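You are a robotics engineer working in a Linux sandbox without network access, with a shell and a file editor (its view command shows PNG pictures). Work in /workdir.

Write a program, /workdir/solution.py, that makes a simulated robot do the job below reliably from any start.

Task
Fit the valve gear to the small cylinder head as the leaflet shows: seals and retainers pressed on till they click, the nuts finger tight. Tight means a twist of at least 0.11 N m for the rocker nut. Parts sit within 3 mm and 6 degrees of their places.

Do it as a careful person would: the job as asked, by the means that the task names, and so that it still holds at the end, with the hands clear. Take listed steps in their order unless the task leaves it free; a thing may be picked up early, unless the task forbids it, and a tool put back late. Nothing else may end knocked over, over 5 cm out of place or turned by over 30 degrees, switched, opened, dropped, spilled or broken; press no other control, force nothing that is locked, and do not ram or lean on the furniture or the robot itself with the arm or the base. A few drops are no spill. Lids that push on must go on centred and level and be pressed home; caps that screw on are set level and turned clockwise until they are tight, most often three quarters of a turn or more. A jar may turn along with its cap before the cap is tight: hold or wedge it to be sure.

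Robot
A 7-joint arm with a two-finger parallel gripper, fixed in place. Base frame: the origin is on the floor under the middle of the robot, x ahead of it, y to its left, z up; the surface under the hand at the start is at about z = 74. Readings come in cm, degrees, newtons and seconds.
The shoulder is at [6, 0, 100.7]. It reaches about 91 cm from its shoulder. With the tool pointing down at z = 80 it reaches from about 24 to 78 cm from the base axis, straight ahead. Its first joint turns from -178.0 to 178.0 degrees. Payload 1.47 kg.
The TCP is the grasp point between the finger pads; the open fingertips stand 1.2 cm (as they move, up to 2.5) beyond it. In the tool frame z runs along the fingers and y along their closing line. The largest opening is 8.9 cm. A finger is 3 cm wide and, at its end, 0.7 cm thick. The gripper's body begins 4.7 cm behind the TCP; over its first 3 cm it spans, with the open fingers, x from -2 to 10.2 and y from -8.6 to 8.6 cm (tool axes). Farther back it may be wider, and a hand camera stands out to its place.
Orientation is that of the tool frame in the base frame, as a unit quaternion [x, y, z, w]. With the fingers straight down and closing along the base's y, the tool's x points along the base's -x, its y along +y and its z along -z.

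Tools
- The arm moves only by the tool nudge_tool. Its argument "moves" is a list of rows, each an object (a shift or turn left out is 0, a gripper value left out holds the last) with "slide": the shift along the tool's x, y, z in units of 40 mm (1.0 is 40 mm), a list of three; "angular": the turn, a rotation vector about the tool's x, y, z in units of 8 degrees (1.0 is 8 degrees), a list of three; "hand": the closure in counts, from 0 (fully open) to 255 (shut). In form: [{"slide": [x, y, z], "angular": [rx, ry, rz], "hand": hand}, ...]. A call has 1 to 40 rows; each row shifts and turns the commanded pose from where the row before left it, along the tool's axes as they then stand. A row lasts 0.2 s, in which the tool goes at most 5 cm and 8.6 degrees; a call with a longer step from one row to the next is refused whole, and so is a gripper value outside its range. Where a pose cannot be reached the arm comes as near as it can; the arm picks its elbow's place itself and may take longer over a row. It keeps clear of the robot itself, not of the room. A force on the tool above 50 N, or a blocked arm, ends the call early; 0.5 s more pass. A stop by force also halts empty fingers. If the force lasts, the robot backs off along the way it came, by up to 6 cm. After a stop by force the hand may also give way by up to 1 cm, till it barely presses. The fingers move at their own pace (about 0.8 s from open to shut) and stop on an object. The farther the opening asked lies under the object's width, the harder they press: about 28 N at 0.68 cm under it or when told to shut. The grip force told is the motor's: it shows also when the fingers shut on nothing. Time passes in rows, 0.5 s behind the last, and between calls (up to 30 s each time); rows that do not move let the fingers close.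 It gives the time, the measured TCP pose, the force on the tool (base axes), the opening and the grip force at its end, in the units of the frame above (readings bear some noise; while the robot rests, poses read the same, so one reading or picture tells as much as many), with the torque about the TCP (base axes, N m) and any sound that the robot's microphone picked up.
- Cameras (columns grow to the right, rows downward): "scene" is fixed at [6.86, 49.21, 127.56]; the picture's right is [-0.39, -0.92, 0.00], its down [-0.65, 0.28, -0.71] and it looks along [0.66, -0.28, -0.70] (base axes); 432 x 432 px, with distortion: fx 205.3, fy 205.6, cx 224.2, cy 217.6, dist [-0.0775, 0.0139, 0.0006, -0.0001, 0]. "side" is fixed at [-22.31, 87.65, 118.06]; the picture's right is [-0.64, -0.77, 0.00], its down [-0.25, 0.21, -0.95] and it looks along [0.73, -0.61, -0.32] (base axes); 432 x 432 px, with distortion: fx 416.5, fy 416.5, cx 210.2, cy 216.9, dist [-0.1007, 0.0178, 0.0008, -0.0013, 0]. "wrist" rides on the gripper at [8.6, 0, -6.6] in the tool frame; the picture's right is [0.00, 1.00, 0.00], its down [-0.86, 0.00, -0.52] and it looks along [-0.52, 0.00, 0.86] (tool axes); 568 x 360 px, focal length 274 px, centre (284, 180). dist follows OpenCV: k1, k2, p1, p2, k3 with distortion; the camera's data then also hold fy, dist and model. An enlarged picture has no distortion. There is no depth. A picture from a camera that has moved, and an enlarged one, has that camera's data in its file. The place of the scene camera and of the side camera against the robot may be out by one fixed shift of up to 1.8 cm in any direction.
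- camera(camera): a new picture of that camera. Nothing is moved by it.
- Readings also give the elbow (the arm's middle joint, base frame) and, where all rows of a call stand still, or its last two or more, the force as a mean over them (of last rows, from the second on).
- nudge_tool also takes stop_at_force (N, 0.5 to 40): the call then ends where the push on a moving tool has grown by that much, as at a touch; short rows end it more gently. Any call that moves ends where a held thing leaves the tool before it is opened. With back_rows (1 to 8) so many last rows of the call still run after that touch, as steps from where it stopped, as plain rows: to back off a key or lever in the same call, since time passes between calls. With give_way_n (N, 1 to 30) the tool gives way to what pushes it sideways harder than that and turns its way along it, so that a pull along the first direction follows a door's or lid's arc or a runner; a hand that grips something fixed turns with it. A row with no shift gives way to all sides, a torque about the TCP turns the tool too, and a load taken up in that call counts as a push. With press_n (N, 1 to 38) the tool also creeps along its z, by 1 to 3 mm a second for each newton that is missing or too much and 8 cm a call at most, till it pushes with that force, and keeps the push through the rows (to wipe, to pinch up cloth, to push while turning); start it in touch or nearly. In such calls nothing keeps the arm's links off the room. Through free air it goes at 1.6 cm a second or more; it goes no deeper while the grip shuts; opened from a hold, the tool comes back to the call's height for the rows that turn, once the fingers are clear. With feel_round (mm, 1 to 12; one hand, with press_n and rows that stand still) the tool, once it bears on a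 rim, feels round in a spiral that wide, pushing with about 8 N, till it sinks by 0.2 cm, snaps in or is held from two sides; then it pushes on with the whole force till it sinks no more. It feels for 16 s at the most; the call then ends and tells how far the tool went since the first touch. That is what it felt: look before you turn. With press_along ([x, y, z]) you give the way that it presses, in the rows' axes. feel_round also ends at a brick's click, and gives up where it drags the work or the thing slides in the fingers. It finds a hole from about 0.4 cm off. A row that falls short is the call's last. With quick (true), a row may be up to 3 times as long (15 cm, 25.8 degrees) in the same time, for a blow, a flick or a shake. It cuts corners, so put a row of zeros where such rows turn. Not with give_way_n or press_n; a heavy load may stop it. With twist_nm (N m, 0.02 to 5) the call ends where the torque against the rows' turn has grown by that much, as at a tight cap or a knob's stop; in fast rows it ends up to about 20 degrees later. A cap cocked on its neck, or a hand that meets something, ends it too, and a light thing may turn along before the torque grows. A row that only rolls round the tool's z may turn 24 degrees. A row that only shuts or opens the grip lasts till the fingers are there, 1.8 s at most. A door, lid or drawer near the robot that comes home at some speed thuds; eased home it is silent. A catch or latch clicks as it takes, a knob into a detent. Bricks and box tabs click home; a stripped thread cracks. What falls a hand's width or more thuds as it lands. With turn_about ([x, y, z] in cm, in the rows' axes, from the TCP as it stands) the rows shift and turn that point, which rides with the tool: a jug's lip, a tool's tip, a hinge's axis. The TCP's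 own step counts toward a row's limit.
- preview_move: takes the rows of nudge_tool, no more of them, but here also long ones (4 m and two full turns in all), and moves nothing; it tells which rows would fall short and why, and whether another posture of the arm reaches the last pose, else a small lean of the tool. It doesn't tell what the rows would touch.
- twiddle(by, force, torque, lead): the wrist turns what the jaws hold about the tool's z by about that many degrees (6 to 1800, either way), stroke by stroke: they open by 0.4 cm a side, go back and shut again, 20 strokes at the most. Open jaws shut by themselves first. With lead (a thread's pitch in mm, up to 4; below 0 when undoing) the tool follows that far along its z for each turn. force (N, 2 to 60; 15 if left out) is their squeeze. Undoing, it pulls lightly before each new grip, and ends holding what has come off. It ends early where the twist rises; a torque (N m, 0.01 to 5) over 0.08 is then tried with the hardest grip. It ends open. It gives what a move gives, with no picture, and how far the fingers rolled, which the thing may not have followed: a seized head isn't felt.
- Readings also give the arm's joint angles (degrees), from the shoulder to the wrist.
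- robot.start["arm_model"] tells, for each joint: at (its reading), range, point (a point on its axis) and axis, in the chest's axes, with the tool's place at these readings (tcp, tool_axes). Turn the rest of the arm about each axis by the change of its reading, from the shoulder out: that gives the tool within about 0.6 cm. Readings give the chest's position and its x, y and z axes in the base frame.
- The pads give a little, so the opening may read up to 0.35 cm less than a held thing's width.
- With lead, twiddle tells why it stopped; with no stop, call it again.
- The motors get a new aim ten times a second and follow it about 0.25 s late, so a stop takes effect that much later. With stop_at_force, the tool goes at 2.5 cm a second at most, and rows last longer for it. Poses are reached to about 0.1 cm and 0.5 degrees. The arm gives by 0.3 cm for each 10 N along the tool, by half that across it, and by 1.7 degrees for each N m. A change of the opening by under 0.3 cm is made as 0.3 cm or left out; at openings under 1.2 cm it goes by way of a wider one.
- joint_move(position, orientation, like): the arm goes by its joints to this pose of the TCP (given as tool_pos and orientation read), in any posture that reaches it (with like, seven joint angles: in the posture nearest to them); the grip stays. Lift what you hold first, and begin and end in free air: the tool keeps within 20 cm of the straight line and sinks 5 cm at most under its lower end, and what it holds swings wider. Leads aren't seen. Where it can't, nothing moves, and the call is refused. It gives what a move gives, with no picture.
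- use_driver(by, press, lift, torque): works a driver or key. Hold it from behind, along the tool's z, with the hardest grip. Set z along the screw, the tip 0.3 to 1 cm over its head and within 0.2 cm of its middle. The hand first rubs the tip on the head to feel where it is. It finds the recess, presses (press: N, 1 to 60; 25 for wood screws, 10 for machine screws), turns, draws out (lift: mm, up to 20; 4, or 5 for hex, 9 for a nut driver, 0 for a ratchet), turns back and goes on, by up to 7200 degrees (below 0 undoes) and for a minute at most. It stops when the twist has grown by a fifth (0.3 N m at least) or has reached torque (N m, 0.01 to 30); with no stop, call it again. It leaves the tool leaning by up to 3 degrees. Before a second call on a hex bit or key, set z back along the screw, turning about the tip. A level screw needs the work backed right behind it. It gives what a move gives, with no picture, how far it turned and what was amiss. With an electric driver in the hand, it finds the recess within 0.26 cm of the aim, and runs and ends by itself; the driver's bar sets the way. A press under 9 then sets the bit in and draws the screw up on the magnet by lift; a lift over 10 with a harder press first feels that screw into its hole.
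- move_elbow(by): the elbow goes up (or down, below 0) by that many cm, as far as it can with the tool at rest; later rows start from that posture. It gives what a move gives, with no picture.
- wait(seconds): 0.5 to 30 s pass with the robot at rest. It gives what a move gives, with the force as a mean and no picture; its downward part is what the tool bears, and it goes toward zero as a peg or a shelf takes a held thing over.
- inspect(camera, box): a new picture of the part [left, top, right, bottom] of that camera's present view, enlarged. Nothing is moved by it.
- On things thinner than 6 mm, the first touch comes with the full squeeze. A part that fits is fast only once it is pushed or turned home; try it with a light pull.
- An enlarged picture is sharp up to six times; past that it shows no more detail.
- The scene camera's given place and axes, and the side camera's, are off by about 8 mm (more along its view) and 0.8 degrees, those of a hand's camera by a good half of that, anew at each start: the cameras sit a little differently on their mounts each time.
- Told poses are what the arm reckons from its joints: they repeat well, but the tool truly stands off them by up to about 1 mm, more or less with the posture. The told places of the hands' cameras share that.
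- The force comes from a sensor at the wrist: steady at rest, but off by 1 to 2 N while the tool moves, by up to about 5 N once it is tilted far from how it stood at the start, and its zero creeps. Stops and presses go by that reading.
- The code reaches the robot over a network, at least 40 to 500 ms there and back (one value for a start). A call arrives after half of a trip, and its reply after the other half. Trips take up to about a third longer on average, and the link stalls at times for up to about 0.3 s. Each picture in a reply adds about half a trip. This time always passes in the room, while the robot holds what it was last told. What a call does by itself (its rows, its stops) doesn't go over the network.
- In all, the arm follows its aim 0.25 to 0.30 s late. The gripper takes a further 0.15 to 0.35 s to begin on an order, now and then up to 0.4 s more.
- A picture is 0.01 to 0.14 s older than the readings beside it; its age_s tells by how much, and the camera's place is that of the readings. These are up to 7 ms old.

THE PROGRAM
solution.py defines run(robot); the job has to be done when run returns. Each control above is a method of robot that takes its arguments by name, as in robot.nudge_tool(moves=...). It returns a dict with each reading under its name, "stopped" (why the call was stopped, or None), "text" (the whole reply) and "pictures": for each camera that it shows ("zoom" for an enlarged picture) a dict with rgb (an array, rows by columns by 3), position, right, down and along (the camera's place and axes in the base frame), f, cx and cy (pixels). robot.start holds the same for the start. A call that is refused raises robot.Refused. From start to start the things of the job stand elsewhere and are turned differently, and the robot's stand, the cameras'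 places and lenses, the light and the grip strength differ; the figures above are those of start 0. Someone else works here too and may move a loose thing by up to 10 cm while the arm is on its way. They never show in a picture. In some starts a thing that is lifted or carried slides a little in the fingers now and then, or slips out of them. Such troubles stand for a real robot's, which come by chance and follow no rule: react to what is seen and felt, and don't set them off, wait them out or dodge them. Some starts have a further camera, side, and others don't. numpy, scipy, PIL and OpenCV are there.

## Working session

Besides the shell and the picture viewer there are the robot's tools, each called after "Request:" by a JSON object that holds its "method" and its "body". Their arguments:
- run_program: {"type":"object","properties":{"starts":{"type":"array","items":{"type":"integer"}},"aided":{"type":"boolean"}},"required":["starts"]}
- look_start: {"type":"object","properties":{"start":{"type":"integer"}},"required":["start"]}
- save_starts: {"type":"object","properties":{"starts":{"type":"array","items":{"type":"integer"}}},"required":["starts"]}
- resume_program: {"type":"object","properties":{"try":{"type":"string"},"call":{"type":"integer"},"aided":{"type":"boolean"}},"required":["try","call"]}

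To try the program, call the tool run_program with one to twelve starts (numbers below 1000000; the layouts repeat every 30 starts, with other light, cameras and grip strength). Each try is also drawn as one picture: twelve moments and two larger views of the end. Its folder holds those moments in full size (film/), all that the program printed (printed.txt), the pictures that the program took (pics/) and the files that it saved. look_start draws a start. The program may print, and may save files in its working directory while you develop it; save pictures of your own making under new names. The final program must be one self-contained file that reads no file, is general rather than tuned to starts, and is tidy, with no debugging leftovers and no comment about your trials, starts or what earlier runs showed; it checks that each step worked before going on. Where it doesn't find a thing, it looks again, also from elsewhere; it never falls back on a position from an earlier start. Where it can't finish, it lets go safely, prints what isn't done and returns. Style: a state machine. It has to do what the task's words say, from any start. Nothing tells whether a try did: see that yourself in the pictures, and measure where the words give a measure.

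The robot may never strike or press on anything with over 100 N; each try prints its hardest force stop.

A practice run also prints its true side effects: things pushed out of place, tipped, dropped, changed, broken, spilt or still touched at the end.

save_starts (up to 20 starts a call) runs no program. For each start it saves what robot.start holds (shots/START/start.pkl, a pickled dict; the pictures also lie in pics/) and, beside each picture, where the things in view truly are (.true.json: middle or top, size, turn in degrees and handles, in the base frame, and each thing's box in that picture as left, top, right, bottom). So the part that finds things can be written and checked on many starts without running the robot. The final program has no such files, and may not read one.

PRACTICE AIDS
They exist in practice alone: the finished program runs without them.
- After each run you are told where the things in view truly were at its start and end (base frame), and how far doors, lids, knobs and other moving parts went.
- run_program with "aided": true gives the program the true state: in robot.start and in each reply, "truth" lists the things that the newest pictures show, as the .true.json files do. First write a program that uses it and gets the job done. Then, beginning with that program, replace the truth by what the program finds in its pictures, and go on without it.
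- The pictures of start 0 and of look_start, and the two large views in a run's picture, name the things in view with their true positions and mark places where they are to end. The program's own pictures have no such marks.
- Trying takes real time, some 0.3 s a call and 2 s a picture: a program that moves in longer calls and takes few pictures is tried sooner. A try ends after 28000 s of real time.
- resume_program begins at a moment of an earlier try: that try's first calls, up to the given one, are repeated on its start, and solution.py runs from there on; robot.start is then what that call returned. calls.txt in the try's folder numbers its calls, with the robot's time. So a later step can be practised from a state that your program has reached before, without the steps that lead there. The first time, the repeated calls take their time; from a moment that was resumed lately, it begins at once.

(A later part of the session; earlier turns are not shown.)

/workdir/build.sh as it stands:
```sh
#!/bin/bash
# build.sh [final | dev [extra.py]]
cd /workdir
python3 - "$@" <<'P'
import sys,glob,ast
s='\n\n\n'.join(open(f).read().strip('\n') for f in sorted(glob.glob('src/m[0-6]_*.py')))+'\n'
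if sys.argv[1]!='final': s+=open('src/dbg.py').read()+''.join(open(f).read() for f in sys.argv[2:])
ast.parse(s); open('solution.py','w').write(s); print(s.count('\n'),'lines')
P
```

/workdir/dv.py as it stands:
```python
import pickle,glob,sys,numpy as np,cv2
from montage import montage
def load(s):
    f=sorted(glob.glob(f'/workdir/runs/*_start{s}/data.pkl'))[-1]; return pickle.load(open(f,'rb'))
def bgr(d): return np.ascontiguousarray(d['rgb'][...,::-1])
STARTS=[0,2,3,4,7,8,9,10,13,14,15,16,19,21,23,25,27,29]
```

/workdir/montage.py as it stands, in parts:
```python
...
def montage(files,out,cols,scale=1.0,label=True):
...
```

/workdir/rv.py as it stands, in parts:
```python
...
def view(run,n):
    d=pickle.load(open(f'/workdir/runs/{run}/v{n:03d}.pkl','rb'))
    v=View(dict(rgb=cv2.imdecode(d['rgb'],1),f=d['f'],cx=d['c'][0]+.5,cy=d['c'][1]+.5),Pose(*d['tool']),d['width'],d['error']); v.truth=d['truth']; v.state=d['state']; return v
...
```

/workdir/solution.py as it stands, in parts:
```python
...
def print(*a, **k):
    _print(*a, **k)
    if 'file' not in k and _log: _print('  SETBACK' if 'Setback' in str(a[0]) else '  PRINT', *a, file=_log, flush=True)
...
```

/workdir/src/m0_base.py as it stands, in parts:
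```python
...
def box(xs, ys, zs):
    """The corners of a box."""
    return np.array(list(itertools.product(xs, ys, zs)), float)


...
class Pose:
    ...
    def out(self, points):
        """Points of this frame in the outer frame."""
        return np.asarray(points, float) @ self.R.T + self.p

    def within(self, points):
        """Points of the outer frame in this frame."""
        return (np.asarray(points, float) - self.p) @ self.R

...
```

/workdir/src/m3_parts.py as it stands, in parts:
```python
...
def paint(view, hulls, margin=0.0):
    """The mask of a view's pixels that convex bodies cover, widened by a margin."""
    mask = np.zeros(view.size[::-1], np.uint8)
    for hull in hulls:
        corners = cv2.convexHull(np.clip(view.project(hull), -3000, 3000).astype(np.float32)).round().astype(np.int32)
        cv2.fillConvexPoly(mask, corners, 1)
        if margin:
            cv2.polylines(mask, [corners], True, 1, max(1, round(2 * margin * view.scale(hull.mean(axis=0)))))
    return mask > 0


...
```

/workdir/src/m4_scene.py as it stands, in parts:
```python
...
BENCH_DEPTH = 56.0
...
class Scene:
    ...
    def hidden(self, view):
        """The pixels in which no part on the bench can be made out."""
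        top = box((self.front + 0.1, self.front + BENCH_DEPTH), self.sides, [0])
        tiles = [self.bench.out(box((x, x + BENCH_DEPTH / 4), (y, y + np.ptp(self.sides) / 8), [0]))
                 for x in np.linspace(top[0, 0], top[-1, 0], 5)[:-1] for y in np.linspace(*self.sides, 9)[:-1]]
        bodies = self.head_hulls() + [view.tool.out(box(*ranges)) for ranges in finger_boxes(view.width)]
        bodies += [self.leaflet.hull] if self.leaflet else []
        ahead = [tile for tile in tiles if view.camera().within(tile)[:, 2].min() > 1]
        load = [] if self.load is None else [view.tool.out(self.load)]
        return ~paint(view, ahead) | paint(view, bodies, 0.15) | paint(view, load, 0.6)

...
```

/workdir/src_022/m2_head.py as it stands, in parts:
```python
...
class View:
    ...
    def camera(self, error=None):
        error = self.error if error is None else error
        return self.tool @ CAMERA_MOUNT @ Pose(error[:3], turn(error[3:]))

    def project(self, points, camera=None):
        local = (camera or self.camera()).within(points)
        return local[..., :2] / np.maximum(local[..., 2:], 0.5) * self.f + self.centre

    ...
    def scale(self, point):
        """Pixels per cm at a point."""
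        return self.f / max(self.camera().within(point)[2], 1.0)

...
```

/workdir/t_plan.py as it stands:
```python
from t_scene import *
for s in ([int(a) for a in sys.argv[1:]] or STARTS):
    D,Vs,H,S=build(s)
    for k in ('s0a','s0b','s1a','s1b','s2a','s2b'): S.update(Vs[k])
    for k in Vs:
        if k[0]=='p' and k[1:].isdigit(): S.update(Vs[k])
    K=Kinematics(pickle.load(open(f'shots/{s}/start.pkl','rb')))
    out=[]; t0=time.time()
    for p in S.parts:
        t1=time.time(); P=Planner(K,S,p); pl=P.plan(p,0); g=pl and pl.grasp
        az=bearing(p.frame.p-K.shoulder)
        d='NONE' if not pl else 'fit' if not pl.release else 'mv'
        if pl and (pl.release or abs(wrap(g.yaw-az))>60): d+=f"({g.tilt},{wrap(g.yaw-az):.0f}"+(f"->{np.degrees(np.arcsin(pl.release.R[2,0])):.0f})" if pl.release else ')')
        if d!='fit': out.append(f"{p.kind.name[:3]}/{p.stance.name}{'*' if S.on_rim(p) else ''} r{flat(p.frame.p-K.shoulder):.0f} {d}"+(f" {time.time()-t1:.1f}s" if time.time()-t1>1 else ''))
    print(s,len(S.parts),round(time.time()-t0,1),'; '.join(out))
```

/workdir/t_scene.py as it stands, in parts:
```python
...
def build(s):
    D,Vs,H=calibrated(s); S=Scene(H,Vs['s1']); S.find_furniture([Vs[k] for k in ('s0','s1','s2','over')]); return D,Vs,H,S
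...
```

View /workdir/v/a.png

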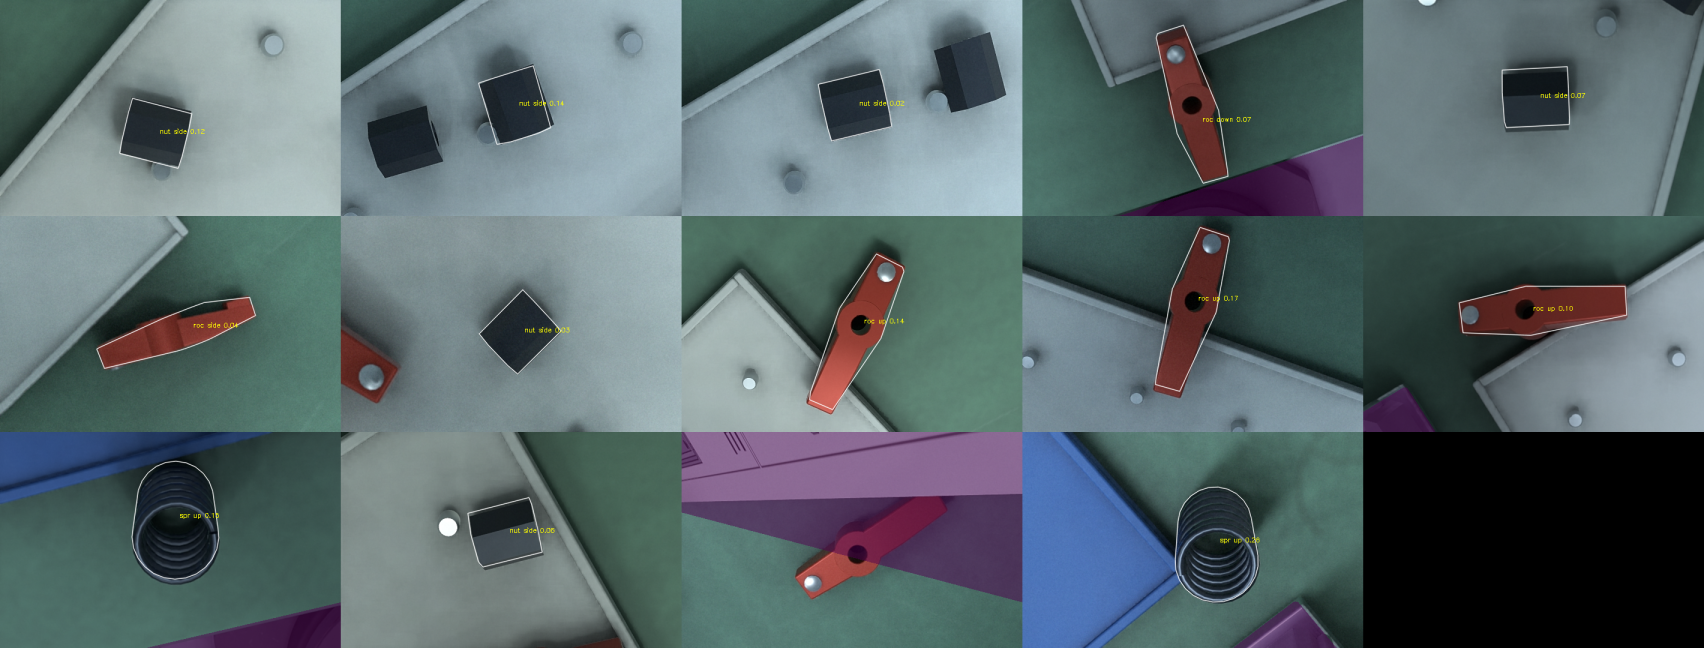

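```bash
cd /workdir && cat t_head.py && cat > t_leaf2.py <<'P'
from t_scene import *
ims=[]
for s in STARTS:
    D,Vs,H,S=build(s); v=Vs['over']; im=np.ascontiguousarray(v.rgb[...,::-1])
    if S.leaflet:
        h=S.leaflet.hull
        for idx in ([0,1,3,2],[0,1,5,4]): cv2.polylines(im,[(np.clip(v.project(h[idx]),-3000,3000)*8).astype(np.int32)],True,(0,0,255),1,cv2.LINE_AA,3)
    cv2.putText(im,f"{s} {S.leaflet and round(S.leaflet.misfit,2)}",(4,16),0,.6,(0,255,255),2); ims.append(im)
montage(ims,'v/a.png',5,.65,False)
P
timeout 550 python3 t_leaf2.py
```

```text
import sys,time,pickle,glob
from dv import *
np.set_printoptions(suppress=True,linewidth=200)
exec(''.join(open(f).read() for f in sorted(glob.glob('/workdir/src/m[0-5]_*.py'))))
def told(d):
    u,_,v=np.linalg.svd(np.c_[d['right'],d['down'],d['along']]); return Pose(np.array(d['position'],float),u@v)@CAMERA_MOUNT.inverse()
def views(s,err=None):
    D=load(s); err=np.zeros(6) if err is None else err
    pics={k:d for k,d in D.items() if isinstance(d,dict) and 'rgb' in d}
    T={k:told(d) for k,d in pics.items()}
    w=np.mean([T[k].R@turn_between(d['tool'][1],T[k].R) for k,d in pics.items()],0)
    b=np.mean([T[k].p-d['tool'][0] for k,d in pics.items()],0)
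    return D,{k:View(d,Pose(T[k].p-b,turn(-w)@T[k].R),d['width'],err) for k,d in pics.items()}
def calibrated(s):
    p,y,err=pickle.load(open('/workdir/cals.pkl','rb'))[s]
    D,Vs=views(s,err.copy()); return D,Vs,Pose.level(*p,y)
if __name__=='__main__':
  cal={}
  for s in STARTS:
    D,Vs=views(s); t0=time.time(); err=Vs['s1'].error
    gp,gy=D['guess']
    ov=Vs['s1']; g2=guess_head(ov,Pose.level(*ov.on_level(ov.size/2,DECK_Z),bearing(ov.tool.p)),47,99)
    vs=[Vs[k] for k in ('s0','s1','s2','s1a','s1b','c0','c1','c2','front','ports') if k in D]
    H2=fit_head(vs,g2,True)
    if H2 is None: print(s,'FAIL',g2); continue
    hs=[find_holes(v,H2) for v in vs]
    res=[(v.project(H2.out(HOLES[n]))-p.reshape(-1,2))/v.scale(H2.p) for v,(n,p) in zip(vs,hs)]
    print(s,np.round(H2.p,2),round(H2.yaw,1),err.round(2),[len(n) for n,_ in hs],[round(100*norm(r.mean(0))) if len(r) else -1 for r in res],round(time.time()-t0,1))
    cal[s]=(H2.p,H2.yaw,err.copy())
  pickle.dump(cal,open('cals.pkl','wb'))
```

View /workdir/v/a.png

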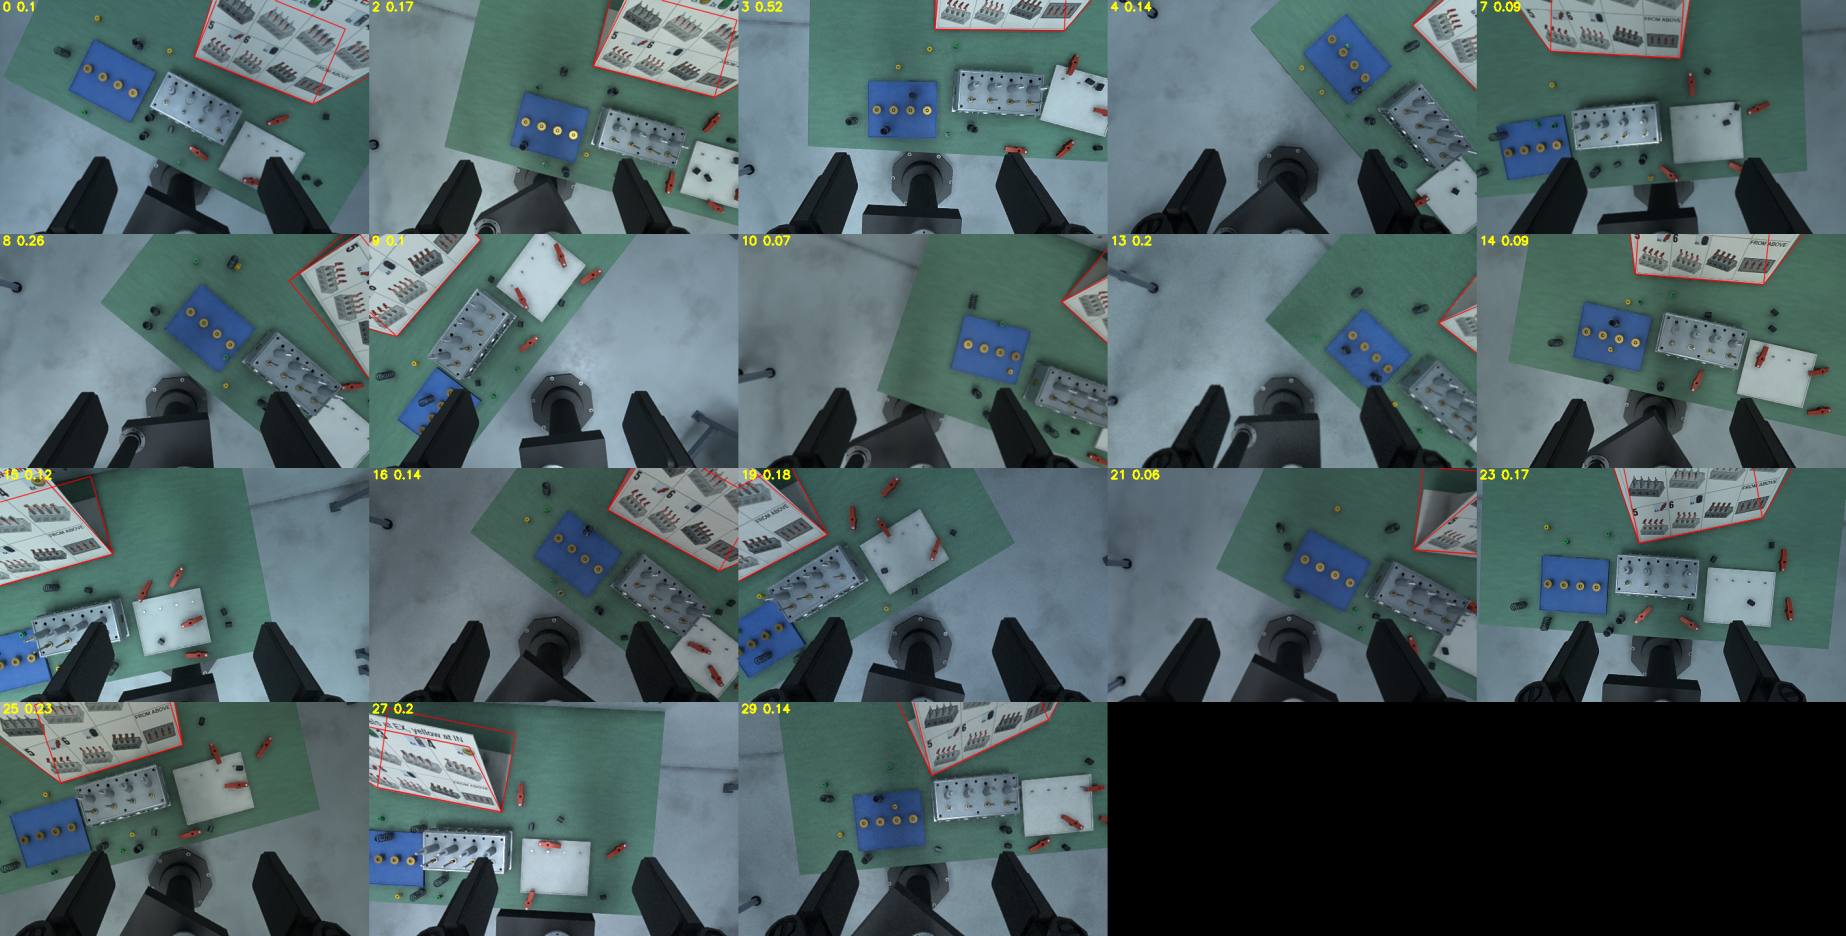

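```bash
cd /workdir && python3 - <<'P'
def sub(f,a,b,n=1):
    s=open(f).read(); assert s.count(a)>=1,(f,a); open(f,'w').write(s.replace(a,b,n))
sub('src/m3_parts.py','''    mask = np.zeros(view.size[::-1], np.uint8)
    for hull in hulls:
        corners = cv2.convexHull(np.clip(view.project(hull), -3000, 3000).astype(np.float32)).round().astype(np.int32)
        cv2.fillConvexPoly(mask, corners, 1)
        if margin:
            cv2.polylines(mask, [corners], True, 1, max(1, round(2 * margin * view.scale(hull.mean(axis=0)))))
    return mask > 0
''','''    mask, camera = np.zeros(view.size[::-1], np.uint8), view.camera()
    for hull in hulls:
        depths = camera.within(hull)[:, 2] - 3.0
        ahead, behind = np.flatnonzero(depths > 0), np.flatnonzero(depths <= 0)
        cuts = [hull[a] + (hull[b] - hull[a]) * depths[a] / (depths[a] - depths[b]) for a in ahead for b in behind]
        if len(ahead):
            pixels = view.project([*hull[ahead], *cuts], camera)
            corners = cv2.convexHull(pixels.astype(np.float32)).round().astype(np.int32)
            cv2.fillConvexPoly(mask, corners, 1)
            if margin:
                cv2.polylines(mask, [corners], True, 1, max(1, round(2 * margin * view.f / (3.0 + depths.max()))))
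    return mask > 0
''')
sub('src/m4_scene.py','''        top = box((self.front + 0.1, self.front + BENCH_DEPTH), self.sides, [0])
        tiles = [self.bench.out(box((x, x + BENCH_DEPTH / 4), (y, y + np.ptp(self.sides) / 8), [0]))
                 for x in np.linspace(top[0, 0], top[-1, 0], 5)[:-1] for y in np.linspace(*self.sides, 9)[:-1]]
''','''        top = self.bench.out(box((self.front + 0.1, self.front + BENCH_DEPTH), self.sides, [0]))
''')
sub('src/m4_scene.py','''        ahead = [tile for tile in tiles if view.camera().within(tile)[:, 2].min() > 1]
''','')
sub('src/m4_scene.py','~paint(view, ahead)','~paint(view, [top])')
P
timeout 570 python3 t_plan.py 27 3 13 8 23 29 2>&1 | cut -c1-700
```

```text
27 20 6.7 nut/side r25 mv(-25,-32->49); nut/side r30 mv(-25,45->49); roc/up r54 mv(-20,-106->-20); nut/side r45 mv(45,58->-29); roc/up* r37 mv(0,77->0); nut/side r44 mv(50,160->-24); roc/up* r19 mv(35,130->35); spr/up* r68 mv(0,2->0); gre/up r74 mv(20,5->20); ret/up r72 mv(20,-6->20) 1.3s; yel/up r86 mv(50,1->50) 3.0s
3 20 2.0 nut/side r82 mv(35,-21->35); nut/side r68 mv(45,-21->-29); roc/up* r76 mv(20,-54->20); nut/side* r79 mv(20,20->20); roc/up* r79 mv(20,11->20); nut/side r78 NONE
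13 20 2.9 nut/side r80 mv(45,-22->-29); nut/side r68 mv(0,-43->0); ret/down r52 mv(55,-131->-35); roc/up r86 mv(50,26->50); roc/side r70 mv(45,21->-30); roc/up r79 mv(20,-2->20); nut/side r62 mv(45,49->-29); roc/up* r73 mv(20,-38->20); nut/side r72 mv(20,-46->20); ret/down r51 mv(55,-109->-35); spr/up r72 mv(20,7->20) 1.4s
8 20 4.0 nut/side r68 mv(-25,116->49); nut/side r41 mv(50,119->-24); gre/up r46 mv(0,7->0); roc/up r68 fit(0,-88); roc/up r76 mv(20,-61->20); nut/side r41 mv(20,27->20); nut/side r37 mv(45,40->-29); yel/side r74 NONE; spr/up r74 mv(20,2->20) 1.5s; nut/side r55 mv(45,-78->-29); gre/up r74 mv(20,-7->20) 1.5s
23 20 2.5 nut/side r50 mv(45,-85->-29); roc/up r57 fit(0,-123); roc/up r67 fit(0,-146); nut/side r70 mv(45,35->-29); nut/side r58 mv(-25,-16->49); roc/up r34 fit(0,-106); nut/side r40 mv(-25,-180->49); roc/up r36 fit(0,124); spr/side r52 mv(50,-68->-32); yel/up r76 mv(20,-4->20) 1.6s
29 21 1.8 nut/side r60 mv(45,-76->-29); nut/side r46 mv(45,124->-29); roc/up r77 mv(20,32->20); roc/up* r79 mv(35,-36->35); nut/side r84 mv(35,6->35); roc/up r66 fit(0,-74); nut/side r36 mv(45,79->-29); spr/up* r54 mv(0,5->0); spr/up r37 mv(0,6->0); spr/side r37 NONE
```

```bash
cd /workdir && ./build.sh dev && (python3 -m pyflakes solution.py 2>&1 | head; python3 - <<'P'
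import ast,builtins,re
s=open('/workdir/solution.py').read(); t=ast.parse(s)
defined=set(dir(builtins))
for n in ast.walk(t):
    if isinstance(n,(ast.FunctionDef,ast.ClassDef)): defined.add(n.name)
    elif isinstance(n,ast.Name) and not isinstance(n.ctx,ast.Load): defined.add(n.id)
    elif isinstance(n,ast.arg): defined.add(n.arg)
    elif isinstance(n,ast.alias): defined.add((n.asname or n.name).split('.')[0])
    elif isinstance(n,ast.ExceptHandler) and n.name: defined.add(n.name)
print({n.id for n in ast.walk(t) if isinstance(n,ast.Name) and n.id not in defined})
attrs={n.attr for n in ast.walk(t) if isinstance(n,ast.Attribute) and not isinstance(n.ctx,ast.Load)}|defined
print({n.attr for n in ast.walk(t) if isinstance(n,ast.Attribute) and n.attr not in attrs and not (isinstance(n.value,ast.Name) and n.value.id in('np','cv2','ndimage'))})
P
)
```

```text
1666 lines
python3.13: No module named pyflakes
{'STOP', 'PREPARE'}
{'tolist', 'joint_move', 'as_rotvec', 'dump', 'T', 'as_quat', 'from_matrix', 'process_time', 'cache', 'clear', 'total', 'fun', 'wait', 'pop', 'ravel', 'items', 'append', 'as_matrix', 'product', 'eigh', 'nudge_tool', 'mean', 'inspect', 'join', 'sort', 'copy', 'from_quat', 'get', 'setdefault', 'lstsq', 'remove', 'astype', 'inv', 'format_exc', 'reshape', 'argmax'}
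```

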